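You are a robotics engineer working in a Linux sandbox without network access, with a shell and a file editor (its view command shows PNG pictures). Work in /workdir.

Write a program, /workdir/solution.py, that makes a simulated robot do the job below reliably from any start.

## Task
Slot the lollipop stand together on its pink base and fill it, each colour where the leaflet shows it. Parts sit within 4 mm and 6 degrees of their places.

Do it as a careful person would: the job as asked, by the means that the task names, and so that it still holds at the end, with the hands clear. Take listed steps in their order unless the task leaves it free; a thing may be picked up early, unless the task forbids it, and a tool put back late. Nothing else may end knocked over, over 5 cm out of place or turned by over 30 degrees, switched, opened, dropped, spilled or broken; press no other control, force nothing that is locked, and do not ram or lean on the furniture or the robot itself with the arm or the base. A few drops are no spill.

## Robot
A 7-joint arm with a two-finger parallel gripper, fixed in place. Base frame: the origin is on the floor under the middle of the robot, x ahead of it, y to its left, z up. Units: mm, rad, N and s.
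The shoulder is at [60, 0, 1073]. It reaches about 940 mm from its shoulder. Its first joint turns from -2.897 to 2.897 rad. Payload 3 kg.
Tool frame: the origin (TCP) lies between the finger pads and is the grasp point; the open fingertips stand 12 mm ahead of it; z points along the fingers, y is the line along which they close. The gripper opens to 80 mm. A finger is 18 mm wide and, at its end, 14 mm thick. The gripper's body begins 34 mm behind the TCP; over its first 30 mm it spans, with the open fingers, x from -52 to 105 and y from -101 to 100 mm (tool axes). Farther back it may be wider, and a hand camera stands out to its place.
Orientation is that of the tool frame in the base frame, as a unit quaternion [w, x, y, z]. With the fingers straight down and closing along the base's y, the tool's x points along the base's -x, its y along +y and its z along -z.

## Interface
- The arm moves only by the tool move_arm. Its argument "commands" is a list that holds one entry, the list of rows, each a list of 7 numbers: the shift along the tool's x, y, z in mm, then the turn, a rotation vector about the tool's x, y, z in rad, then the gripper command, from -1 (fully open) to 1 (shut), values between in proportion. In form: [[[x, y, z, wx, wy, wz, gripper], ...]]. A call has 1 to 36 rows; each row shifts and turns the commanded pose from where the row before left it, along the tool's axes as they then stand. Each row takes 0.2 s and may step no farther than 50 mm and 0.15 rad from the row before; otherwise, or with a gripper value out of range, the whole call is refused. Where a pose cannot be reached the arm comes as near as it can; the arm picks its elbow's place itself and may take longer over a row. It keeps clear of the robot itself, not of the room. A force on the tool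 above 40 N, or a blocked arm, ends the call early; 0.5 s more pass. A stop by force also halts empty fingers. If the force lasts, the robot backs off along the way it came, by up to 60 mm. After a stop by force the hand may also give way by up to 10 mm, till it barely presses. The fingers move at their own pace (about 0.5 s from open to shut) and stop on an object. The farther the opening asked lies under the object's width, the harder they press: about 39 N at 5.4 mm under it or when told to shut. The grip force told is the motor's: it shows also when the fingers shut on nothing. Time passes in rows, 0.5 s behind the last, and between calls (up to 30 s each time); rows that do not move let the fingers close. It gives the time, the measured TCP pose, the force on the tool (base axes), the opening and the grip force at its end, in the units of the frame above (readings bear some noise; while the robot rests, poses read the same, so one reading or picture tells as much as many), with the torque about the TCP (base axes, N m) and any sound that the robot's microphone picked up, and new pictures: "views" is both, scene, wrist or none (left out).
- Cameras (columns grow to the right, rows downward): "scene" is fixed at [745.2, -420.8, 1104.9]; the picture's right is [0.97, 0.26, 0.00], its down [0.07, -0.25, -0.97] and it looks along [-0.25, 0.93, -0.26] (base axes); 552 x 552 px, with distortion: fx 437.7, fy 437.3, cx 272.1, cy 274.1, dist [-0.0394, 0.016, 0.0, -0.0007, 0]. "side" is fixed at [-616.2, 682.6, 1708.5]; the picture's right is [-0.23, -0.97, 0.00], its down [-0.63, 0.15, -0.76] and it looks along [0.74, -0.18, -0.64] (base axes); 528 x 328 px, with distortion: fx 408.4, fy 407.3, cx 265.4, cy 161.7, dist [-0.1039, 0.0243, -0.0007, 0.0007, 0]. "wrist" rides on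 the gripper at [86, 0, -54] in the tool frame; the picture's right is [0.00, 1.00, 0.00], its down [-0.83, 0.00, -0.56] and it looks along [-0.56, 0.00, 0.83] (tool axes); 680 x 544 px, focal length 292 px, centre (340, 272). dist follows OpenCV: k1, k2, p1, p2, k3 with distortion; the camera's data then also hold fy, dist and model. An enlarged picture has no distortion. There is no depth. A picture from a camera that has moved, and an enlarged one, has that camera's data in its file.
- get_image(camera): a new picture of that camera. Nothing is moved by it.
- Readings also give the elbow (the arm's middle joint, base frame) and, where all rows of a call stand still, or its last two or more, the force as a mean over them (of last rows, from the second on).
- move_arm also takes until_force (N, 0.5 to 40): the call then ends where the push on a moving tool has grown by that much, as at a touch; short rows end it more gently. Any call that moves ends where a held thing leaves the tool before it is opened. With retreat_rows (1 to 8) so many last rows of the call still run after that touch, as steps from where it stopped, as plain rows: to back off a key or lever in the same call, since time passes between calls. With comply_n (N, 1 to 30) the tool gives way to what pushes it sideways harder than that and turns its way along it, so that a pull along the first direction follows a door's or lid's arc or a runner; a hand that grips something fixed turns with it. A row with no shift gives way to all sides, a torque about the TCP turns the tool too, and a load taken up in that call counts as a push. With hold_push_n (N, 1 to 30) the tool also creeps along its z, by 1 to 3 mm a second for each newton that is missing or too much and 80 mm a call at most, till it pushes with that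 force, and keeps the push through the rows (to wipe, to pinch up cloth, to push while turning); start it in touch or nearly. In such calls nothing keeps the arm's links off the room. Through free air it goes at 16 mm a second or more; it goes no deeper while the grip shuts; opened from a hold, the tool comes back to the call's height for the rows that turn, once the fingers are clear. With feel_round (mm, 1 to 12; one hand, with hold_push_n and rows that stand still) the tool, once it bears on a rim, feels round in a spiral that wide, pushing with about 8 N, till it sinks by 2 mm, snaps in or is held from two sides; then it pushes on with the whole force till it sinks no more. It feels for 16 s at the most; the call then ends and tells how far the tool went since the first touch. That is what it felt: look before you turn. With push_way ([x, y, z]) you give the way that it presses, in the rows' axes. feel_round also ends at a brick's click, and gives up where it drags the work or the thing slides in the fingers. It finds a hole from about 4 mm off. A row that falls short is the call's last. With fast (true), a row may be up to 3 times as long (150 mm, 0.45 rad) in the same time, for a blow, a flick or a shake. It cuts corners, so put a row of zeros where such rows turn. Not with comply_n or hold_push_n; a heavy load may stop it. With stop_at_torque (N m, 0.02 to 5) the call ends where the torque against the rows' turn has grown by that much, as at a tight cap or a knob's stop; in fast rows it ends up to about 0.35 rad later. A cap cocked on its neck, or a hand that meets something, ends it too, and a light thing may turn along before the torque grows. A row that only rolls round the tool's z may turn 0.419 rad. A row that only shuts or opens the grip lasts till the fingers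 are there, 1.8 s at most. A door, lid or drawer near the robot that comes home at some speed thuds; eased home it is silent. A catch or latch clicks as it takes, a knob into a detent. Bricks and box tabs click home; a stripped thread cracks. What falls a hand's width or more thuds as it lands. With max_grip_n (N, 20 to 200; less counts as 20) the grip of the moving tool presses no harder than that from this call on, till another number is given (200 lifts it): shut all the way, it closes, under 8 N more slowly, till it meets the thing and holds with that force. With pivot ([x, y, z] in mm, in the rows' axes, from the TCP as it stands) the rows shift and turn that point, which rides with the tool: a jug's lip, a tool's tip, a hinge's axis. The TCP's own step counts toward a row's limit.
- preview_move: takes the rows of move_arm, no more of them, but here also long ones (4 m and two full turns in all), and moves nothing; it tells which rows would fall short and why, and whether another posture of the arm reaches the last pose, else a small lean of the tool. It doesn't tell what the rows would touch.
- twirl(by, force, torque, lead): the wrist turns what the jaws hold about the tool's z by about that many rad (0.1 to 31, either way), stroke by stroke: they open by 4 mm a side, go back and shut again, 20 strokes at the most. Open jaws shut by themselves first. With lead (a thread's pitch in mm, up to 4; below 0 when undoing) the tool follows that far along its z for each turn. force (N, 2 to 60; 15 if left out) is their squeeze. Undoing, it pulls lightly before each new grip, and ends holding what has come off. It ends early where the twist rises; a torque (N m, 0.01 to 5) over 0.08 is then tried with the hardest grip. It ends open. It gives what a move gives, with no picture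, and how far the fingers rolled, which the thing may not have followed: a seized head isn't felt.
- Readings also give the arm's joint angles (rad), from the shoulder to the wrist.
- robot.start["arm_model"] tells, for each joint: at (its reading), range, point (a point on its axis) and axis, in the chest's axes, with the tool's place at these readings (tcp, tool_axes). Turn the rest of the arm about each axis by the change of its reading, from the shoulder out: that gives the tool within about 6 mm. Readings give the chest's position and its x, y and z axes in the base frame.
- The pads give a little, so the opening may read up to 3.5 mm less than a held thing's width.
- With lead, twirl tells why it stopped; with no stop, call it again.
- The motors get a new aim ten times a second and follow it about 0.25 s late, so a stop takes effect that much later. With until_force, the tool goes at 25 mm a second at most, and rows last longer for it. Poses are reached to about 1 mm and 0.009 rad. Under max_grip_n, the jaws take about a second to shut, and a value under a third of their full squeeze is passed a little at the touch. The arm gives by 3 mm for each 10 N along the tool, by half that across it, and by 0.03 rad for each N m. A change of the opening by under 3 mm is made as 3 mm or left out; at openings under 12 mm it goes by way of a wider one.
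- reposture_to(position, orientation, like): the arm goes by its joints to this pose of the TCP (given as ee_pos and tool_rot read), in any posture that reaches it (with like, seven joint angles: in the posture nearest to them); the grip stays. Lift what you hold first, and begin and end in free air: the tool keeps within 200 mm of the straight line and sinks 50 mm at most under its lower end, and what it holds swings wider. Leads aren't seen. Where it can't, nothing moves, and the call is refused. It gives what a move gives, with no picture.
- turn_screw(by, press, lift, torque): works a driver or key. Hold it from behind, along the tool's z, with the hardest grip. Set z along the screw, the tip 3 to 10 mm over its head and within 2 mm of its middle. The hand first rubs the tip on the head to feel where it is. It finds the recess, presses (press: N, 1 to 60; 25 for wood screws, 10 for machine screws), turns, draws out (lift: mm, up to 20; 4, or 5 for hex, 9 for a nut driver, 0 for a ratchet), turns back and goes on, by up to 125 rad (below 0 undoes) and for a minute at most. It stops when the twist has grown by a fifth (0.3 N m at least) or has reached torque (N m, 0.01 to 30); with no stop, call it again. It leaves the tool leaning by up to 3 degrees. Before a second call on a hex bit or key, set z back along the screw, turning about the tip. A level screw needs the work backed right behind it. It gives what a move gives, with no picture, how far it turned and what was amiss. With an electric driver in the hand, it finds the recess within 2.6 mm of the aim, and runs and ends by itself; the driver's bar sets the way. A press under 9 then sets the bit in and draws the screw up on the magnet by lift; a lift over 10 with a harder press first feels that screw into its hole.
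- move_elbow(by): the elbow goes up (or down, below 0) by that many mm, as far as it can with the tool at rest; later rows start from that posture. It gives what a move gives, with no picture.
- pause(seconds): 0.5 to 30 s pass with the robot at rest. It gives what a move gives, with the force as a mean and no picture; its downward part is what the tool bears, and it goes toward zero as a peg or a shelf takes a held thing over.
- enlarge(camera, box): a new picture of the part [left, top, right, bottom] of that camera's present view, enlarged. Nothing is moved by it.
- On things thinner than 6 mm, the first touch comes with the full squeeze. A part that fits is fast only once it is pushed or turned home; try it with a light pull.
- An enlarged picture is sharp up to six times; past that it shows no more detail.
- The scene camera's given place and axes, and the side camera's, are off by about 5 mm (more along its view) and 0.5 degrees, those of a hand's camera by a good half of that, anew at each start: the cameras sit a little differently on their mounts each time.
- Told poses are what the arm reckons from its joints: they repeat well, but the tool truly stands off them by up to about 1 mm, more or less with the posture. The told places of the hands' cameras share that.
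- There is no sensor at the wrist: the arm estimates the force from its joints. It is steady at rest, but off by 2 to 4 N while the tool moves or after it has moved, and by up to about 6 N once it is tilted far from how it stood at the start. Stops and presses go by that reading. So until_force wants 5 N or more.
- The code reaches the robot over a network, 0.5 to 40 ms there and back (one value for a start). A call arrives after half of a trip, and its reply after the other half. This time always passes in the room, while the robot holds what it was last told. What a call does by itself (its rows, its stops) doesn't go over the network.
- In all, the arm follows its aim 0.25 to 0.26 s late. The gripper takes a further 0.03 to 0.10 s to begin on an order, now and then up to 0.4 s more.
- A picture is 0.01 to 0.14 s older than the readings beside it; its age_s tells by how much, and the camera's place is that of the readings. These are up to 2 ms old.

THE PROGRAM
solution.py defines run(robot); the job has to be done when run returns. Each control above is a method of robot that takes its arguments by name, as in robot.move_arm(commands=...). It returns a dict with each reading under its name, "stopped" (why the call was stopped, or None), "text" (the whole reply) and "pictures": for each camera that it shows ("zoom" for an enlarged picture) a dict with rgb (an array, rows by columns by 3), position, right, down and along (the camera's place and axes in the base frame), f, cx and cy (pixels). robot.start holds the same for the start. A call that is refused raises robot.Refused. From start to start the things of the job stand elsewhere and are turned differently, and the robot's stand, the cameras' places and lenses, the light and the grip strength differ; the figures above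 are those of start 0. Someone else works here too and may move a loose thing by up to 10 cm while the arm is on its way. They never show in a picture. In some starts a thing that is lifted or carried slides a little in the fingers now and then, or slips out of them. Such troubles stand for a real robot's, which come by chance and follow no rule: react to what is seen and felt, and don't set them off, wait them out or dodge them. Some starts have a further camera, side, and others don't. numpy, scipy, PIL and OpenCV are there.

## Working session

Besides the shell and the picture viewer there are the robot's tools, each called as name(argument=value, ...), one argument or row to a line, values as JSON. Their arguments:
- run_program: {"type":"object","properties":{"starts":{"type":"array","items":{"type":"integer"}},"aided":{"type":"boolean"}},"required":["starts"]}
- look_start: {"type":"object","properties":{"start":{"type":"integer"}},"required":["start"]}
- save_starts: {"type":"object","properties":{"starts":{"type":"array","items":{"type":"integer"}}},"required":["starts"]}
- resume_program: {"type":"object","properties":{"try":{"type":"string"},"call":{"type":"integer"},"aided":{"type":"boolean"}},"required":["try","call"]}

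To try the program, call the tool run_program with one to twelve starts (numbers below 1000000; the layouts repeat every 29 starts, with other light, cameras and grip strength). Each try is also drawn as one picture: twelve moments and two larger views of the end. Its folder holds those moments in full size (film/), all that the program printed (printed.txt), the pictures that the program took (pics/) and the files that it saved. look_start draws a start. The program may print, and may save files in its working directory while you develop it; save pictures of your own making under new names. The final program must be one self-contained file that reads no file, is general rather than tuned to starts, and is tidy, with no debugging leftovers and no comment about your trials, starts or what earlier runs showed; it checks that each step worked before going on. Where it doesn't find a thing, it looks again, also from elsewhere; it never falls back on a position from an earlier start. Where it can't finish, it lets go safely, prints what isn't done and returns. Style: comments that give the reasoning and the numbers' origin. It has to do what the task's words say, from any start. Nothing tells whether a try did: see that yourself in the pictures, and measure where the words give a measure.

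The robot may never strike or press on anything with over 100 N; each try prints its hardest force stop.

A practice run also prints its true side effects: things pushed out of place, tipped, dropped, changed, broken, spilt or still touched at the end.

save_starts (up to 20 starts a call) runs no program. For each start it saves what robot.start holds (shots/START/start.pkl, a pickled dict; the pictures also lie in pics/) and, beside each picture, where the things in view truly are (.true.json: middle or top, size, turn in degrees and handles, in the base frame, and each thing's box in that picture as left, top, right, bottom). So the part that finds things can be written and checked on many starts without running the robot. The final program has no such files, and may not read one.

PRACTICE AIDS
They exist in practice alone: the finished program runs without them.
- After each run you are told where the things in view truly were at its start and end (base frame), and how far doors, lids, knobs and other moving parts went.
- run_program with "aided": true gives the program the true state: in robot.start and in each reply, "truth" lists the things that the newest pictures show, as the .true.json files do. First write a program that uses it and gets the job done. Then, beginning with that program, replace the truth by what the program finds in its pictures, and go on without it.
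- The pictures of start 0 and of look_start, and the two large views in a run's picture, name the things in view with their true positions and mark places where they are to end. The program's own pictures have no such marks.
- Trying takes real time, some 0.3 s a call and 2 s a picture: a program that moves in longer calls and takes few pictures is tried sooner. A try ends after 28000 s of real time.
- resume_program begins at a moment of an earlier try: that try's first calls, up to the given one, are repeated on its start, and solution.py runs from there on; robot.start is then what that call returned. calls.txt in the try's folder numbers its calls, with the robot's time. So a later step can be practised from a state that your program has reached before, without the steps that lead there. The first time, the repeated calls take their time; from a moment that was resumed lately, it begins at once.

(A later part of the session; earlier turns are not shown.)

```bash
cd /workdir && wc -l src/*.py && cat src/e_finding.py
```

```text
   146 src/a_geometry.py
   144 src/b_kinematics.py
   205 src/c_shapes.py
   206 src/d_vision.py
   273 src/e_finding.py
    97 src/f_arm.py
   323 src/g_planning.py
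   119 src/h_stand.py
   527 src/i_job.py
  2040 total
# ---------------------------------------------------------------------------------------------------------------------
# Finding things whose places are not known
# ---------------------------------------------------------------------------------------------------------------------

def blobs(view, colour, closing=3):
    """Area, middle and box of each patch of a colour, the largest first."""
    mask = (likeness(view.rgb, colour) > 0.5).astype(np.uint8)
    mask = cv2.morphologyEx(mask, cv2.MORPH_CLOSE, cv2.getStructuringElement(cv2.MORPH_ELLIPSE, (closing, closing)))
    count, _, stats, middles = cv2.connectedComponentsWithStats(mask)
    return sorted(((stats[k, 4], middles[k], stats[k, :4]) for k in range(1, count)), key=lambda blob: -blob[0])


def base_rays(views):
    """Eye and direction towards the base, for each view that shows a large pink patch whole."""
    rays = []
    for view in views:
        for area, middle, (left, top, width, height) in blobs(view, "pink", 7)[:1]:
            if area > 2500 and min(left, top) > 0 and left + width < view.rgb.shape[1]:
                eye = view.pose[:3, 3]
                rays.append((eye, unit(view.at_height(middle, eye[2] - 100) - eye)))
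    return rays


def meeting_point(rays):
    across = [np.eye(3) - np.outer(direction, direction) for _, direction in rays]
    return np.linalg.solve(sum(across), sum(a @ eye for a, (eye, _) in zip(across, rays)))


class Plan:
    """The views' colours laid on a level plane. What lies in that plane is sharp, and all else smears."""
    CELL = 4.0

    def __init__(self, views, middle, half_size, height):
        ticks = np.arange(-half_size, half_size + 1, self.CELL)
        self.points = np.stack([*np.meshgrid(ticks + middle[0], ticks + middle[1]),
                                np.full((len(ticks),) * 2, float(height))], -1)
        self.layers = [(view.sample(view.project(self.points)), view.shows(self.points)) for view in views]

    def of(self, colour):
        return (sum(likeness(rgb, colour) * shown for rgb, shown in self.layers)
                / np.maximum(sum(shown for _, shown in self.layers), 1)).astype(np.float32)

    def table_outline(self):
        count, labels, stats, _ = cv2.connectedComponentsWithStats(
            cv2.morphologyEx((self.of("table") > 0.6).astype(np.uint8), cv2.MORPH_OPEN, np.ones((5, 5), np.uint8)))
        large = [k for k in range(1, count) if stats[k, 4] > 0.05 * stats[1:, 4].max()]
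        return cv2.convexHull(self.points[np.isin(labels, large)][:, :2].astype(np.float32))

    def matches(self, colours, footprint, surround, full_turn=False):
        """Level poses, the best first, at which the footprint has the colours and the rest of the surround is table."""
        evidence = sum(self.of(colour) for colour in colours) - self.of("table")
        radius = int(norm(surround, axis=1).max() / self.CELL) + 1
        angles = np.arange(0, 360 if full_turn else 180, 4) * DEG
        scores = []
        for angle in angles:
            inner, outer = (cv2.fillPoly(np.zeros((2 * radius + 1,) * 2, np.float32), [np.int32(
                16 * (np.dot(polygon, about(2, angle)[:2, :2].T) / self.CELL + radius))], 1.0, shift=4)
                for polygon in (footprint, surround))
            ring = outer * (1 - inner)
            scores.append(cv2.filter2D(evidence, -1, 0.6 * inner / inner.sum() - 0.4 * ring / ring.sum()))
        best, which = np.max(scores, 0), np.argmax(scores, 0)
        peaks = np.argwhere((best == cv2.dilate(best, np.ones((9, 9), np.uint8))) & (best > 0.33))
        return [shift(self.points[i, j]) @ turn(angles[which[i, j]] * Z)
                for i, j in sorted(peaks, key=lambda peak: -best[tuple(peak)])[:8]]


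class Scene:
    """All that is known to be on the table."""

    def __init__(self):
        self.table_height, self.table_outline, self.things = 0.0, None, []

    def missing(self):
        return [shape.name for shape, count in KIT.items() if len(self.all(shape)) < count]

    def gone(self, thing, pose, views):
        """Whether the views look on where the thing would be in this pose, and show another colour there."""
        points, screens = carry(pose, thing.shape.inside), boxes_of(self.things, [thing])
        shown = sum(view.shows(points, screens).mean() for view in views)
        return shown > 0.6 and colour_share(views, points[None], thing.shape.colour, screens)[0] < 0.15

    def all(self, shape):
        return [thing for thing in self.things if thing.shape is shape]

    def from_edge(self, point):
        """How far inside the table's outline a point lies."""
        return cv2.pointPolygonTest(self.table_outline, (float(point[0]), float(point[1])), True)

    def possible(self, thing, leeway=0):
        """Whether a thing can be there: over the table, not inside another, and, if a lollipop, not afloat."""
        bearers = self.all(HOLDER) if thing.shape in (SIDE, CARD) else []
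        centres = carry(thing.pose, thing.shape.balls[:, :3])
        gaps = room_round(centres[:, None], np.zeros(1), boxes_of(self.things, bearers))
        if self.from_edge(thing.pose[:3, 3]) < -30:
            return False
        if isinstance(thing.shape, Lollipop):
            lies = min(gaps[0], centres[0, 2] - self.table_height) < BALL_RADIUS + 9 + leeway
            return gaps[0] > 6 and (lies or (thing.pose[2, 2] > 0.3 and gaps.min() < 5 + leeway))
        return np.mean(gaps < 4) < 0.08

    def locate(self, thing, views, shifts, turns):
        """Fits a thing. Far views tell little of height, so it is taken to lie on the table if that fits as well."""
        screens = boxes_of(self.things, [thing])
        fit = fit_things([thing], views, shifts, turns, screens)
        flat = Thing(thing.shape, lying(Thing(thing.shape, fit.pose), self.table_height))
        if isinstance(thing.shape, Lollipop) and np.all(np.less(apart(flat.pose, fit.pose), (15, 0.5))):
            flat_fit = fit_things([flat], views, (3, 3, 0.5), (0.01, 0.01, 0.1), screens)
            return flat_fit if flat_fit.closeness > 0.85 * fit.closeness else fit
        return fit

    def add_best(self, shape, guesses, views, shifts, turns, count):
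        """Fits the shape from each guess, and adds the best fits until there are count things of this shape."""
        screens, scored = boxes_of(self.things), []
        for guess in guesses:
            if self.possible(Thing(shape, guess), leeway=15):
                ways_up = [guess, rolled(guess, np.pi)] if shape is RAIL else [guess]  # holes and notches tell which
                fit = max((self.locate(Thing(shape, pose), views, shifts, turns) for pose in ways_up),
                          key=lambda fit: fit.closeness * fit.samples)
                filled = colour_share(views, carry(fit.pose, shape.inside)[None], shape.colour, screens)[0]
                scored += [(fit.support + filled, fit)] if fit.good else []
        for score, fit in sorted(scored, key=lambda entry: -entry[0]):
            if score > shape.least_score and len(self.all(shape)) < count and self.possible(Thing(shape, fit.pose)):
                again = self.locate(Thing(shape, fit.pose), views, shifts, turns)
                self.things.append(Thing(shape, max(fit, again, key=lambda fit: fit.support).pose))

    def plan(self, views, height):
        low, high = self.table_outline.min(0)[0], self.table_outline.max(0)[0]
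        return Plan(views, (low + high) / 2, (high - low).max() / 2, self.table_height + height)

    def find_slabs(self, shape, colours, views, count):
        """Things that stand flat on the table and are oblong from above."""
        if len(self.all(shape)) < count:
            length, width, height = 2 * shape.boxes[0][1]
            tops = self.plan(views, height).matches(colours, rectangle(length, width),
                                                    rectangle(length + 40, width + 40))
            self.add_best(shape, [top @ shift(-height * Z) for top in tops], views, (6, 6, 0.5),
                          (0.003, 0.003, 0.05), count)

    def find_fallen(self, shape, views, count):
        """A rail that has dropped may lie aslant on other things. Poses are drawn at random about each patch of its
        colour, and then ever closer about those that have the colour within them and not round them."""
        if len(self.all(shape)) >= count:
            return
        random, screens, half = np.random.default_rng(0), boxes_of(self.things), shape.boxes[0][1]
        known = boxes_of(thing for thing in self.things if thing.shape.colour == shape.colour)
        inside = np.array([[x, y, 0] for x in np.linspace(-0.95, 0.95, 9) for y in (-0.5, 0.5)]) * half
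        outside = np.vstack([inside * [1, 4, 1], np.outer([-1.15, -1.1, 1.1, 1.15], half * X)])
        rays = [(view, view.at_height(middle, self.table_height + np.arange(10, 130, 10)))
                for view in views for area, middle, _ in blobs(view, shape.colour) if area > 300]
        seeds = [ray for view, ray in rays if self.from_edge(ray[0]) > 0 and view.shows(ray[:1], known)[0]]
        if not seeds:
            return
        best, spread = np.pad(np.vstack(seeds), ((0, 0), (0, 2))), np.array([15, 15, 8, 3, 0.3])
        for size in (6000, 2000, 1000, 1000):
            drawn = random.choice(best, size) + spread * random.normal(size=(size, 5))
            poses = np.array([shift(place) for place in drawn[:, :3]])
            poses[:, :3, :3] = about(2, drawn[:, 3]) @ about(1, drawn[:, 4])
            within, beyond = (colour_share(views, carry_each(poses, points), shape.colour, screens)
                              for points in (inside, outside))
            order = np.argsort(beyond - within)
            best, spread = drawn[order[:40]], 0.7 * np.minimum(spread, [15, 15, 8, 0.2, 0.2])
        guesses = [rolled(poses[index] @ shift(-half * Z), k * np.pi / 6) for k, index in enumerate(order[:18])]
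        self.add_best(shape, guesses, views, 5, 0.1, count)

    def find_leaflet(self, views):
        """Only the sheet's foot lies in the table's plane: it is a white band with the table before it."""
        if not self.all(LEAFLET):
            feet = self.plan(views, 0).matches(["white"], rectangle(420, 30, 15), rectangle(480, 50, -5), True)
            self.add_best(LEAFLET, feet[:3], views, (10, 10, 1), (0.015, 0.015, 0.04), 1)

    def find_racked(self, shape, views, count):
        """Panels in the holder: slides the shape along each groove, either way round, to where its colour is."""
        for holder in self.all(HOLDER) if len(self.all(shape)) < count else []:
            inside = shape.balls[shape.balls[:, 2] > 25, :3]
            high = shape.edges[(shape.edges[:, 2] > 45) & (shape.edges[:, 10] > 0.5)]
            outside = (high[:, :3] + 10 * high[:, 6:9]) * [1, 0, 1]
            guesses = []
            for groove in GROOVE_YS:
                poses = [holder.pose @ shift(x, groove, GROOVE_FLOOR) @ turn(angle * Z)
                         for x in range(-70, 71, 4) for angle in ((0, np.pi) if shape is SIDE else (0,))]
                within, beyond = (colour_share(views, carry_each(poses, points), shape.colour, boxes_of(self.all(CARD)))
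                                  for points in (inside, outside))
                best = np.argmax(within - 0.5 * beyond)
                if within[best] > 0.08:  # views from straight above show little of a panel's face
                    guesses.append(poses[best])
            self.add_best(shape, guesses, views, (3, 3, 1), (0.035, 0.035, 0.02), count)

    def find_lollipops(self, colour, views, count):
        """Follows the ray through each patch of the colour to the height at which the other views show it too."""
        shape, screens, balls = LOLLIPOPS[colour], boxes_of(self.things), []
        if len(self.all(shape)) >= count:
            return
        known = boxes_of(self.all(shape))
        rises = np.r_[BALL_RADIUS:190:3]
        for view in views:
            for area, middle, _ in blobs(view, colour, 5)[:12]:
                centres = view.at_height(middle, self.table_height + rises)
                sizes = np.pi * (view.focal * BALL_RADIUS / carry(inv(view.pose), centres)[:, 2]) ** 2
                likely = (area > 0.3 * sizes) & (area < 5 * sizes) & view.shows(centres, screens)
                likely &= room_round(centres[:, None], np.zeros(1), screens) > 8
                likely &= view.shows(centres[:1], known)  # else the patch is that of a lollipop already found
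                if likely.any() and self.from_edge(centres[likely][-1]) > -150:
                    share = colour_share(views, centres[:, None] + shape.inside, colour, screens) * likely
                    share -= rises / 1500  # of heights that fit alike, the lowest is the likeliest
                    if share.max() > 0.3:
                        balls.append((share.max(), centres[np.argmax(share)]))
        centres = []
        for _, centre in sorted(balls, key=lambda ball: -ball[0]):
            if all(norm(centre - other) > 15 for other in centres) and self.from_edge(centre) > -30:
                centres.append(centre)
        guesses = [shift(centre - 3 * way) @ swing(-Z, way)  # the wrapper's frill draws the patch towards the stick
                   for centre in centres[:6] for way in self.stick_ways(centre, views)]
        self.add_best(shape, guesses, views, 3, 0.1, count)

    def stick_ways(self, centre, views):
        """The likeliest directions of a ball's stick: those of a white line that is brighter than its two flanks."""
        ways = np.array([np.cos(dip) * level(angle) - np.sin(dip) * Z for dip in np.arange(-57, 91, 6) * DEG
                         for angle in np.arange(0, 360, 3 / max(np.cos(dip), 0.05)) * DEG])
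        ways = ways[centre[2] + STICK_END * ways[:, 2] > self.table_height - 12]
        points = centre + ways[:, None] * np.linspace(STICK_START + 4, STICK_END - 4, 10)[:, None]
        total, seen = np.zeros(len(ways)), np.zeros(len(ways))
        for view in views:
            pixels, shown = view.project(points), view.shows(points, boxes_of(self.things))
            flank = unit(pixels[:, -1:] - pixels[:, :1])[..., ::-1] * [1, -1] * (
                7 * view.focal / norm(centre - view.pose[:3, 3]))
            white = [view.sample(pixels + aside * flank).min(2) for aside in (-1, -0.25, 0, 0.25, 1)]
            ridge = np.max(white[1:4], 0) - np.maximum(white[0], white[4])
            total, seen = total + (np.clip(ridge, -0.02, 0.15) * shown).sum(1), seen + shown.sum(1)
        scores, chosen = total / (seen + 0.2 * seen.max() + 1), []
        for index in np.argsort(-scores)[:200]:
            if scores[index] > 0.4 * scores.max() and all(ways[index] @ way < np.cos(20 * DEG) for way in chosen):
                chosen.append(ways[index])
        return chosen[:3]

    def find_missing(self, views):
        """Large things come first, since they hide smaller ones and bear prints that look like them."""
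        self.find_leaflet(views)
        self.find_slabs(HOLDER, ["wood", "blue"], views, 1)
        self.find_slabs(BLOCK, ["wood"], views, 1)
        self.find_racked(CARD, views, 1)
        self.find_racked(SIDE, views, 2)
        self.find_slabs(RAIL, ["white"], views, 2)
        self.find_fallen(RAIL, views, 2)
        for colour in FLAVOURS:
            self.find_lollipops(colour, views, 2)


def colour_share(views, points, colour, screens):
    """For each set of points (sets, points, 3), the share of their sightings that have the colour."""
    total, seen = np.zeros(len(points)), np.zeros(len(points))
    for view in views:
        shown = view.shows(points, screens)
        total += (likeness(view.sample(view.project(points)), colour) * shown).sum(1)
        seen += shown.sum(1)
    return total / (seen + 0.5 * points.shape[1])  # a glimpse of a few points proves little


def read_leaflet(leaflet, views):
    """The colours of the back and the front row, from the left, or None if the views do not show them clearly.

    The leaflet's last panel shows the stand from above, card at the top, with the balls at these places on the page.
    """
    spots = np.array([[[x + dx, 0, z + dz] for dx in (-2, 0, 2) for dz in (-2, 0, 2)]
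                      for z in (67, 48) for x in (130, 151.5, 173)])
    grids = [carry(leaflet.pose @ SHEET, spots + [dx, 0, dz]) for dx in range(-6, 7, 3) for dz in range(-6, 7, 3)]
    shares = max((np.array([colour_share(views, grid, colour, []) for colour in FLAVOURS]) for grid in grids),
                 key=lambda shares: shares.max(0).sum())
    colours, (_, second, first) = [FLAVOURS[k] for k in shares.argmax(0)], np.sort(shares, 0)
    if np.all(first > 2 * second + 0.1) and sorted(colours) == sorted(2 * FLAVOURS):
        return colours[:3], colours[3:]
    return None
```

```bash
cd /workdir && cat src/c_shapes.py src/d_vision.py
```

```text
# ---------------------------------------------------------------------------------------------------------------------
# The kit. Sizes are measured in enlarged pictures of the parts. Each part's origin is the middle of its underside, with
# x along its length; a lollipop's is the middle of its ball, with the stick pointing down.
# ---------------------------------------------------------------------------------------------------------------------

BASE_HEIGHT, SLOT_X, SLOT_DEPTH = 24.0, 92.0, 14.0
SIDE_HEIGHT, POST_X, POST_WIDTH, FORK_X, FORK_FLOOR = 175.0, 48.5, 33.0, 48.0, 150.0
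SEATS = ((6.0, 85.0), (-42.0, 40.0))  # middle and height of a side's back and front seat for a rail
LIP_HEIGHT = 10.0
RAIL_WIDTH, RAIL_HEIGHT, RAIL_NOTCH, HOLE_XS, HOLE_DEPTH = 30.0, 22.0, 5.0, (-56.0, 0.0, 56.0), 18.0
CARD_HEIGHT, CARD_THICKNESS, CARD_NOTCH = 92.0, 3.0, 12.0
BALL_RADIUS, FRILL_RADIUS, STICK_RADIUS, STICK_START, STICK_END = 13.6, 6.2, 1.97, 22.3, 77.5
GROOVE_YS, GROOVE_FLOOR, HOLDER_HEIGHT = (-44.0, 0.0, 44.0), 6.0, 26.0
SHEET = shift(5 * Z) @ turn(-30 * DEG * X)  # the A3 sheet on its easel: x to the reader's right, z up the page
FLAVOURS = ("red", "yellow", "green")


def edge(start, end, normal_a, normal_b):
    """Samples of a convex edge: rows of place, direction and the normals of the two faces that meet in it."""
    start, end = np.array(start, float), np.array(end, float)
    count = int(max(2, 2.5 * np.sqrt(norm(end - start))))  # short edges get more than their share: they fix the ends
    places = start + np.outer((np.arange(count) + 1) / (count + 1), end - start)
    return np.hstack([places, np.tile(np.r_[unit(end - start), normal_a, normal_b], (count, 1))])


def prism(outline, thickness):
    """Edges of a panel in the xz plane, from its outline taken anticlockwise."""
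    corners = np.insert(np.array(outline, float), 1, 0, axis=1)
    half, edges = thickness / 2 * Y, []
    for before, here, after in zip(np.roll(corners, 1, 0), corners, np.roll(corners, -1, 0)):
        behind, ahead = np.cross(Y, unit(here - before)), np.cross(Y, unit(after - here))
        edges += [edge(here + s * half, after + s * half, ahead, s * Y) for s in (1, -1)]
        if behind @ unit(after - here) < -0.4:  # a convex corner, and not a step of a rounding
            edges.append(edge(here - half, here + half, behind, ahead))
    return np.vstack(edges)


def slab(length, width, top, bottom=0):
    return prism([(-length / 2, bottom), (length / 2, bottom), (length / 2, top), (-length / 2, top)], width)


def notched(height, half_notch, depth, rounding=0):
    """Outline of a part, 216 mm long, whose two notches go over the sides."""
    notch = [(-half_notch, 0), (-half_notch, depth), (half_notch, depth), (half_notch, 0)]
    corner = [(108 - rounding * (1 - np.cos(angle)), height - rounding * (1 - np.sin(angle)))
              for angle in np.linspace(0, np.pi / 2, 5 if rounding else 1)]
    return [(-108, 0), *[(at + x, z) for at in (-SLOT_X, SLOT_X) for x, z in notch], (108, 0),
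            *corner, *[(-x, z) for x, z in corner[::-1]]]


def rim(corners, lean):
    """Edges round an opening, taken anticlockwise from above, whose wall leans out by that much from upright."""
    return np.vstack([edge(a, b, Z, np.cos(lean) * np.cross(Z, unit(b - a)) + np.sin(lean) * Z)
                      for a, b in zip(corners, np.roll(corners, -1, 0))])


class Shape:
    """What a kind of thing looks like (colour, edges) and what room it takes (boxes, balls)."""

    def __init__(self, name, colour, boxes, edges=None, least_score=1.2):
        self.name, self.colour, self.boxes, self.edges = name, colour, boxes, edges
        self.balls = balls_in(boxes, 8)
        self.inside = self.balls[::1 + len(self.balls) // 150, :3]
        self.least_score = least_score  # share of the edges seen plus share of the inside that has the colour

    def outline(self, eye):
        """Places, directions and outward normals of the edges that face the eye; creases have no outward normal."""
        places, directions, a, b = np.split(self.edges, 4, axis=1)
        sees_a, sees_b = (((eye - places) * normal).sum(1) > 0 for normal in (a, b))
        shown = (sees_a | sees_b) & ~hidden(places, eye, self.boxes, grow=-0.11 * self.boxes[0][1].min())
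        return places[shown], directions[shown], ((a + b) * (sees_a ^ sees_b)[:, None])[shown]


class Part(Shape):
    """A shape whose feet go into the stand, and find their way from play off.

    snags are the heights above their place at which the feet can meet something instead, from the first to the last.
    sag is about how far it can slide down in the fingers and still be held: it is carried that much higher.
    """

    def __init__(self, *shape, feet, snags, play, sag):
        super().__init__(*shape)
        self.feet, self.play, self.sag = np.array(feet, float), play, sag
        self.entry, self.home = snags[0], 0.56 * snags[-1]  # below home it is past the last snag


class Lollipop(Part):
    PROFILE = ([(18 - down, down, -1) for down in (9, 10.3, 11.6, 13)]  # radius, way down from the ball's middle, slope
               + [(0.44 * down - 3, down, 0.44) for down in (17, 19, 21)]
               + [(STICK_RADIUS, down, 0) for down in np.linspace(STICK_START + 4, STICK_END - 4, 9)])

    def __init__(self, colour):
        super().__init__(colour + " lollipop", colour, [
            box(0, 0, 0, 0, 0, 0, BALL_RADIUS), box(0, 0, 0, 0, -18, -18, 7),
            box(0, 0, 0, 0, STICK_RADIUS - STICK_END, -STICK_START, STICK_RADIUS)],
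            feet=[-STICK_END * Z], snags=[HOLE_DEPTH], play=2, sag=10)
        self.balls = balls_in(self.boxes, 3)
        self.inside = 9 * unit(np.array(list(itertools.product((-1, 0, 1), repeat=3))))

    def outline(self, eye):
        """The limbs of the ball, of the wrapper's neck and of the stick, the frill's rim and the stick's end."""
        across = unit(np.cross(Z, eye))
        around = np.arange(0, 360, 9)[:, None] * DEG
        lean = BALL_RADIUS / norm(eye)
        ring = np.cos(around) * across + np.sin(around) * np.cross(unit(eye), across)
        normals = np.sqrt(max(0, 1 - lean ** 2)) * ring + lean * unit(eye)
        rows = [np.r_[BALL_RADIUS * n, unit(np.cross(n, eye)), n] for n in normals if n[2] > -0.45]
        for (radius, down, flare), s in itertools.product(self.PROFILE, (1, -1)):
            facing = (radius - flare * (eye[2] + down)) / max(norm(eye[:2]), 1)  # where the eye's ray grazes the cone
            if abs(facing) < 0.6:
                spoke = facing * np.cross(across, Z) + s * np.sqrt(1 - facing ** 2) * across
                rows.append(np.r_[radius * spoke - down * Z, unit(Z - flare * spoke), unit(spoke + flare * Z)])
        height = unit(eye + STICK_START * Z)[2]
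        if abs(height) < 0.35:  # the crimped rim makes a clean line only when it is seen nearly edge on
            for angle in np.array([-55, -45, -35, -25, 25, 35, 45, 55]) * DEG:
                spoke = np.cos(angle) * np.copysign(1, height) * np.cross(across, Z) + np.sin(angle) * across
                rows.append(np.r_[FRILL_RADIUS * spoke - STICK_START * Z, np.cross(Z, spoke), -Z])
        end = (STICK_RADIUS - STICK_END) * Z
        beyond = -unit(np.cross(eye - end, across))
        for angle in np.linspace(-0.6, 0.6, 7):
            n = np.cos(angle) * beyond + np.sin(angle) * across
            rows.append(np.r_[end + STICK_RADIUS * n, unit(np.cross(n, eye - end)), n])
        places, directions, normals = np.split(np.array(rows), 3, axis=1)
        rays = unit(eye - places)
        behind_ball = (norm(np.cross(places, rays), axis=1) < BALL_RADIUS + 1) & ((places * rays).sum(1) < -5)
        return places[~behind_ball], directions[~behind_ball], normals[~behind_ball]


BASE = Shape("base", "pink", [box(-118, 118, -78, 78, 0, BASE_HEIGHT)], np.vstack(
    [slab(236, 156, BASE_HEIGHT, 4)]  # it stands on feet
    + [rim(np.insert(rectangle(6.8, 131) + [x, 0], 2, BASE_HEIGHT - 0.8, axis=1), 0)
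       for x in (-SLOT_X, SLOT_X)]))  # the dark of a slot begins below its chamfer
SIDE = Part("side", "wood", [
    box(-65, 65, -3, 3, 0, 40), box(-65, -57.5, -3, 3, 30, 50), box(-26.5, -10, -3, 3, 30, 50),
    box(-18, 65, -3, 3, 30, 85), box(-18, -9.5, -3, 3, 75, 95), box(21.5, 40, -3, 3, 75, 95),
    box(32, 65, -3, 3, 75, 150), box(32, 46, -3, 3, 140, 175), box(50, 65, -3, 3, 140, 175)], prism([
        (-65, 0), (65, 0), (65, 175), (51.7, 175), (50, 172), (50, 150), (46, 150), (46, 172), (44.3, 175), (32, 175),
        (32, 95), (23, 95), (21.5, 92.5), (21.5, 85), (-9.5, 85), (-9.5, 92.5), (-11, 95), (-18, 95), (-18, 50),
        (-25, 50), (-26.5, 47.5), (-26.5, 40), (-57.5, 40), (-57.5, 47.5), (-59, 50), (-65, 50)], 6),
    feet=[-65 * X, 65 * X], snags=[SLOT_DEPTH], play=1.5, sag=20)
RAIL = Part("rail", "white", [box(-108, 108, -15, 15, 0, RAIL_HEIGHT)], np.vstack(
    [prism(notched(RAIL_HEIGHT, 3.5, RAIL_NOTCH), RAIL_WIDTH)]
    + [rim(np.array([3.9 * level(a) + [x, 0, RAIL_HEIGHT] for a in np.arange(0, 360, 30) * DEG]), 45 * DEG)
       for x in HOLE_XS]),
    feet=[-SLOT_X * X, SLOT_X * X], snags=[LIP_HEIGHT + RAIL_NOTCH, RAIL_NOTCH], play=1, sag=5)
CARD = Part("card", "blue", [box(-108, 108, -1.5, 1.5, 0, CARD_HEIGHT)],
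            prism(notched(CARD_HEIGHT, 3.7, CARD_NOTCH, 4), CARD_THICKNESS), 0.65,
            feet=[-SLOT_X * X, SLOT_X * X], snags=[SIDE_HEIGHT - FORK_FLOOR + CARD_NOTCH, CARD_NOTCH],
            play=1, sag=15)
HOLDER = Shape("panel holder", "wood", [box(-115, 115, -62, 62, 0, HOLDER_HEIGHT)],
               slab(230, 124, HOLDER_HEIGHT), 0.9)
BLOCK = Shape("drilled block", "wood", [box(-90, 90, -55, 55, 0, 28)], slab(180, 110, 28))
LEAFLET = Shape("leaflet", "white", moved(SHEET, [box(-210, 210, 0, 4, 0, 297)]),
                (slab(420, 1, 297).reshape(-1, 3) @ SHEET[:3, :3].T).reshape(-1, 12) + np.pad(SHEET[:3, 3], (0, 9)))
LOLLIPOPS = {colour: Lollipop(colour) for colour in FLAVOURS}
KIT = {LEAFLET: 1, SIDE: 2, RAIL: 2, CARD: 1, **dict.fromkeys(LOLLIPOPS.values(), 2)}


class Thing:
    """One thing on the table, in the hand or in the stand."""

    def __init__(self, shape, pose):
        self.shape, self.pose = shape, pose

    @property
    def boxes(self):
        return moved(self.pose, self.shape.boxes)

    @property
    def middle(self):
        return carry(self.pose, self.shape.balls[:, :3].mean(0))


def lying(thing, height):
    """The nearest pose in which a thing lies on a level surface: on its underside, or on ball and stick's end."""
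    up = Z
    if isinstance(thing.shape, Lollipop):
        dip = np.arcsin((BALL_RADIUS - STICK_RADIUS) / (STICK_END - STICK_RADIUS))
        up, height = np.cos(dip) * level(heading(thing.pose[:3, 2])) + np.sin(dip) * Z, height + BALL_RADIUS
    return shift(*thing.pose[:2, 3], height) @ swing(thing.pose[:3, 2], up) @ shift(-thing.pose[:3, 3]) @ thing.pose


def rolled(pose, angle):
    """A rail's pose, turned about its length."""
    return pose @ shift(RAIL_HEIGHT / 2 * Z) @ turn(angle * X) @ shift(-RAIL_HEIGHT / 2 * Z)


def quarters_over(thing):
    """By how many quarter turns a rail has rolled over."""
    return round(np.arctan2(*thing.pose[2, 1:3]) / (np.pi / 2)) if thing.shape is RAIL else 0


def tipping(rail, height):
    """The pose in which a rail that has rolled over is let go for it to tip back by a quarter turn: 10 degrees past
    its balance, and as low as the slanting hand allows."""
    quarters = quarters_over(rail)
    roll, clearance = (44, 40) if abs(quarters) == 1 else (116, 75)
    upright = shift(*rail.pose[:2, 3], height + clearance) @ turn(heading(rail.pose[:3, 0]) * Z)
    return rolled(upright, np.sign(quarters) * roll * DEG)


def boxes_of(things, but=()):
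    return [b for thing in things if thing not in but for b in thing.boxes]


# ---------------------------------------------------------------------------------------------------------------------
# Pictures, and fitting shapes to them
# ---------------------------------------------------------------------------------------------------------------------

# Middle and half width of the hue (degrees), least and greatest saturation and least brightness, under white light.
COLOURS = {"pink": (338, 12, 0.40, 1.1, 0.10), "red": (359, 11, 0.22, 1.1, 0.10), "yellow": (52, 13, 0.25, 1.1, 0.15),
           "green": (120, 35, 0.20, 1.1, 0.06), "wood": (29, 11, 0.27, 0.80, 0.10), "blue": (210, 16, 0.44, 1.1, 0.10),
           "table": (212, 25, 0.11, 0.48, 0.10), "white": (0, 200, -0.1, 0.15, 0.50)}


def ramp(value, width):
    return np.clip(0.5 + value / width, 0, 1)


def likeness(rgb, colour):
    """How well each pixel fits a colour's name, from 0 to 1."""
    hue, saturation, value = cv2.split(cv2.cvtColor(rgb, cv2.COLOR_RGB2HSV))
    middle, half, least, most, dimmest = COLOURS[colour]
    return (ramp(half - np.abs((hue - middle + 180) % 360 - 180), 6) * ramp(saturation - least, 0.08)
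            * ramp(most - saturation, 0.08) * ramp(value - dimmest, 0.5 * dimmest))


class Camera:
    """What has to be learnt of a camera at each start: its colour cast, and how it sits off its told place."""

    def __init__(self):
        self.gains, self.offset = np.ones(3, np.float32), np.eye(4)


class View:
    """A picture without distortion, with the boxes (hand, held part) that stood before the camera."""

    def __init__(self, picture, camera, screens=()):
        self.camera, self.screens, self.raw = camera, list(screens), picture["rgb"]
        self.told = shift(picture["position"])
        self.told[:3, :3] = Rotation.from_matrix(np.c_[picture["right"], picture["down"], picture["along"]]).as_matrix()
        self.focal = picture["f"]
        self.centre = np.array([picture["cx"], picture["cy"]]) - 0.5  # from the picture's corner to array indices
        balanced = np.minimum(self.raw * (camera.gains / np.float32(255)), 1)  # keeps an overexposed white white
        self.rgb = cv2.GaussianBlur(balanced, (0, 0), 0.7)

    @property
    def pose(self):
        return self.told @ self.camera.offset

    def pixels_of(self, ahead):
        """Pixels of points that are given in the camera's frame."""
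        return self.centre + self.focal * ahead[..., :2] / np.maximum(ahead[..., 2:], 1e-3)

    def project(self, points):
        return self.pixels_of(carry(inv(self.pose), points))

    def at_height(self, pixel, height):
        ray = self.pose[:3, :3] @ np.r_[(pixel - self.centre) / self.focal, 1]
        return self.pose[:3, 3] + np.multiply.outer((height - self.pose[2, 3]) / min(ray[2], -1e-3), ray)

    def shows(self, points, screens=()):
        pixels = self.project(points)
        shown = np.all((pixels > 3) & (pixels < np.array(self.rgb.shape[1::-1]) - 4), axis=-1)
        shown[shown] = ~hidden(points[shown], self.pose[:3, 3], self.screens, grow=1.5)
        shown[shown] = ~hidden(points[shown], self.pose[:3, 3], screens, grow=-0.3)
        return shown

    def sample(self, pixels):
        pixels = np.clip(pixels, -9, 9999).astype(np.float32)
        return cv2.remap(self.rgb, pixels[..., 0], pixels[..., 1], cv2.INTER_LINEAR, borderMode=cv2.BORDER_REPLICATE)


class Sighting:
    """The steps in colour that one view shows near the expected edges of one thing."""
    CHOICES = 5

    def __init__(self, view, shape, pose, screens):
        self.view, self.shape = view, shape
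        places, directions, outward = shape.outline(carry(inv(pose), view.pose[:3, 3]))
        pixels = view.project(carry(pose, places))
        along = view.project(carry(pose, places + 0.1 * directions)) - pixels
        scale = view.focal / norm(carry(pose, places) - view.pose[:3, 3], axis=1)
        keep = view.shows(carry(pose, places), screens) & (norm(along, axis=1) > 0.01 * scale)  # not seen end on
        self.places, self.pixels, self.along = places[keep], pixels[keep], unit(along[keep])
        self.normals = self.along[:, ::-1] * [1, -1]
        out = ((view.project(carry(pose, self.places + 0.1 * outward[keep])) - self.pixels) * self.normals).sum(1)
        self.normals[out < 0] *= -1
        self.on_outline = outward[keep].any(1)

    def search(self, reach):
        """Notes, for each edge sample, the strongest few steps within its reach (pixels) across the edge."""
        offsets = np.arange(-np.ceil(reach.max()) - 3, np.ceil(reach.max()) + 3.1, 0.5)
        lines = self.pixels[:, None] + offsets[:, None] * self.normals[:, None]
        profile = sum(self.view.sample(lines + aside * self.along[:, None]) for aside in (-1, 0, 1)) / 3
        own = likeness(profile, self.shape.colour)
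        if isinstance(self.shape, Lollipop):  # stick and print are white
            own = np.maximum(own * (self.places[:, 2:] > -STICK_START - 1), likeness(1.5 * profile, "white"))
        inside, outside = own[:, :-8], own[:, 8:]
        step = norm(profile[:, 3:] - profile[:, :-3], axis=2)
        step = (step[:, 1:] + step[:, :-1]) / 2
        before, here, after = step[:, 1:-3], step[:, 2:-2], step[:, 3:-1]
        # A sharpening camera rings beside a strong step, so weak neighbours of one do not count.
        peak = (here > before) & (here >= after) & (here > 0.3 * cv2.dilate(here, np.ones((1, 13), np.uint8)))
        peak &= np.abs(offsets[4:-4]) <= reach[:, None]
        contrast = here / (0.15 + profile[:, 4:-4].max(2))
        strength = peak * contrast ** 2 / (contrast ** 2 + 0.06 ** 2)
        strength *= np.where(self.on_outline[:, None], 0.3 + 0.3 * inside + 0.4 * inside * (1 - outside), 0.6)
        places = offsets[4:-4] + 0.25 * (after - before) / np.maximum(2 * here - before - after, 1e-6) * peak
        best = np.argsort(-strength, axis=1)[:, :self.CHOICES]
        self.steps, self.strengths, self.coloured = (np.take_along_axis(a, best, 1) for a in (places, strength, inside))

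    def offsets(self, camera_from_thing):
        return ((self.view.pixels_of(carry(camera_from_thing, self.places)) - self.pixels) * self.normals).sum(1)


class Fit:
    """Finds the values, in units of their spread, at which the expected edges lie best on the seen ones.

    arrange(values) gives the pose of each of the shapes, and may also set the camera's offset. support is the share
    of the expected edges that were seen, for the direction of motion in which that share is least: a rail that has
    slid along itself fails by its ends. colour is the share of the seen outline with the right colour inside.
    """

    def __init__(self, shapes, views, arrange, count, screens=()):
        self.values, self.share, self.support, self.colour, self.samples = np.zeros(count), 0.0, 0.0, 0.0, 0
        self.closeness, self.seen = 0.0, 0
        for widest, starts in ((60, 40), (12, 8), (2.5, 1)):
            poses = arrange(self.values)
            sightings = []
            for index, view in itertools.product(range(len(shapes)), views):
                others = [b for k, shape in enumerate(shapes) if k != index for b in moved(poses[k], shape.boxes)]
                sighting = Sighting(view, shapes[index], poses[index], [*screens, *others])
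                if len(sighting.places):
                    sightings.append((index, sighting))
            self.samples = sum(len(s.places) for _, s in sightings)
            if self.samples < 15:
                self.share = self.support = 0.0
                break
            slopes = self.slopes(sightings, arrange)
            for (_, sighting), slope in zip(sightings, slopes):
                sighting.search(np.clip(2.5 * norm(slope, axis=1) + 2, 0, widest))
            self.settle([s for _, s in sightings], np.vstack(slopes), starts, widest)
        self.poses = arrange(self.values)

    def slopes(self, sightings, arrange):
        """How far each edge sample moves across its edge for a unit of each value."""
        columns = []
        for nudge in np.eye(len(self.values)) * 0.01:
            poses = arrange(self.values + nudge)
            columns.append([s.offsets(inv(s.view.pose) @ poses[index]) / 0.01 for index, s in sightings])
        return [np.stack(of_sighting, 1) for of_sighting in zip(*columns)]

    def settle(self, sightings, slopes, starts, widest):
        """From several starts at once: share each sample among its steps, solve, and narrow the sharing."""
        steps, strengths, coloured, on_outline = (np.concatenate([getattr(s, name) for s in sightings])
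                                                  for name in ("steps", "strengths", "coloured", "on_outline"))
        identity = np.eye(len(self.values))
        changes = np.random.default_rng(0).normal(size=(starts, len(identity))) * (np.arange(starts) > 0)[:, None]
        alike = max(1, len(steps) / 60)  # neighbouring samples err alike, so they count as about 60 in all
        first = np.clip(0.5 * np.median(norm(slopes, axis=1)), 1, widest / 3)
        for width in np.r_[np.geomspace(first, 0.6, 9), 0.6, 0.6]:
            errors = steps - (changes @ slopes.T)[:, :, None]
            pull = strengths * np.exp(-0.5 * (errors / width) ** 2)
            share = pull / (pull.sum(2, keepdims=True) + 0.15) / (alike * width ** 2)
            normal = (slopes.T * share.sum(2)[:, None, :]) @ slopes + identity
            wanted = (share * errors).sum(2) @ slopes - (self.values + changes)
            changes = changes + np.linalg.solve(normal, wanted[..., None])[..., 0]
        best = np.argmax(pull.max(2).sum(1) / alike - 0.15 * ((self.values + changes) ** 2).sum(1))
        self.values, self.closeness = self.values + changes[best], pull[best].max(1).mean()
        matched = (np.abs(errors[best]) < 1.3) & (strengths > 0.12)
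        seen, due = matched.any(1), matched.any(1) | on_outline  # a crease may be lit so evenly that it does not show
        told, possible = (slopes[k].T @ slopes[k] + 4 * alike * identity for k in (seen, due))
        self.seen, self.share = seen.sum(), seen.sum() / max(due.sum(), 1)
        self.support = min(np.linalg.eigvals(inv(possible) @ told).real.min(), self.share)
        self.colour = (coloured * matched).max(1)[on_outline].sum() / max((seen & on_outline).sum(), 1)

    @property
    def pose(self):
        return self.poses[0]

    @property
    def good(self):
        return self.support > 0.42 and self.support * self.colour > 0.14


def fit_things(things, views, shifts, turns, screens=(), frame=None):
    """Fits things as one body that may be off by about shifts (mm) and turns (rad) along and about a frame's axes."""
    frame = shift(things[0].middle) if frame is None else frame
    spread = np.r_[np.broadcast_to(shifts, 3), np.broadcast_to(turns, 3)]
    local = [inv(frame) @ thing.pose for thing in things]

    def arrange(values):
        change = frame @ shift((values * spread)[:3]) @ turn((values * spread)[3:])
        return [change @ pose for pose in local]

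    return Fit([thing.shape for thing in things], views, arrange, 6, screens)


def calibrate(camera, base, views):
    """Fits the base and the camera's offset (told as about 3 mm and 0.3 degrees) to views from all round."""
    spread = np.array([6, 6, 6, 0.002, 0.002, 0.04, 3, 3, 4, 0.006, 0.006, 0.006])

    def arrange(values):
        place, lean, offset, twist = np.split(values * spread, 4)
        camera.offset = shift(offset) @ turn(twist)
        return [base.pose @ shift(place) @ turn(lean)]

    return Fit([BASE], views, arrange, 12)
```

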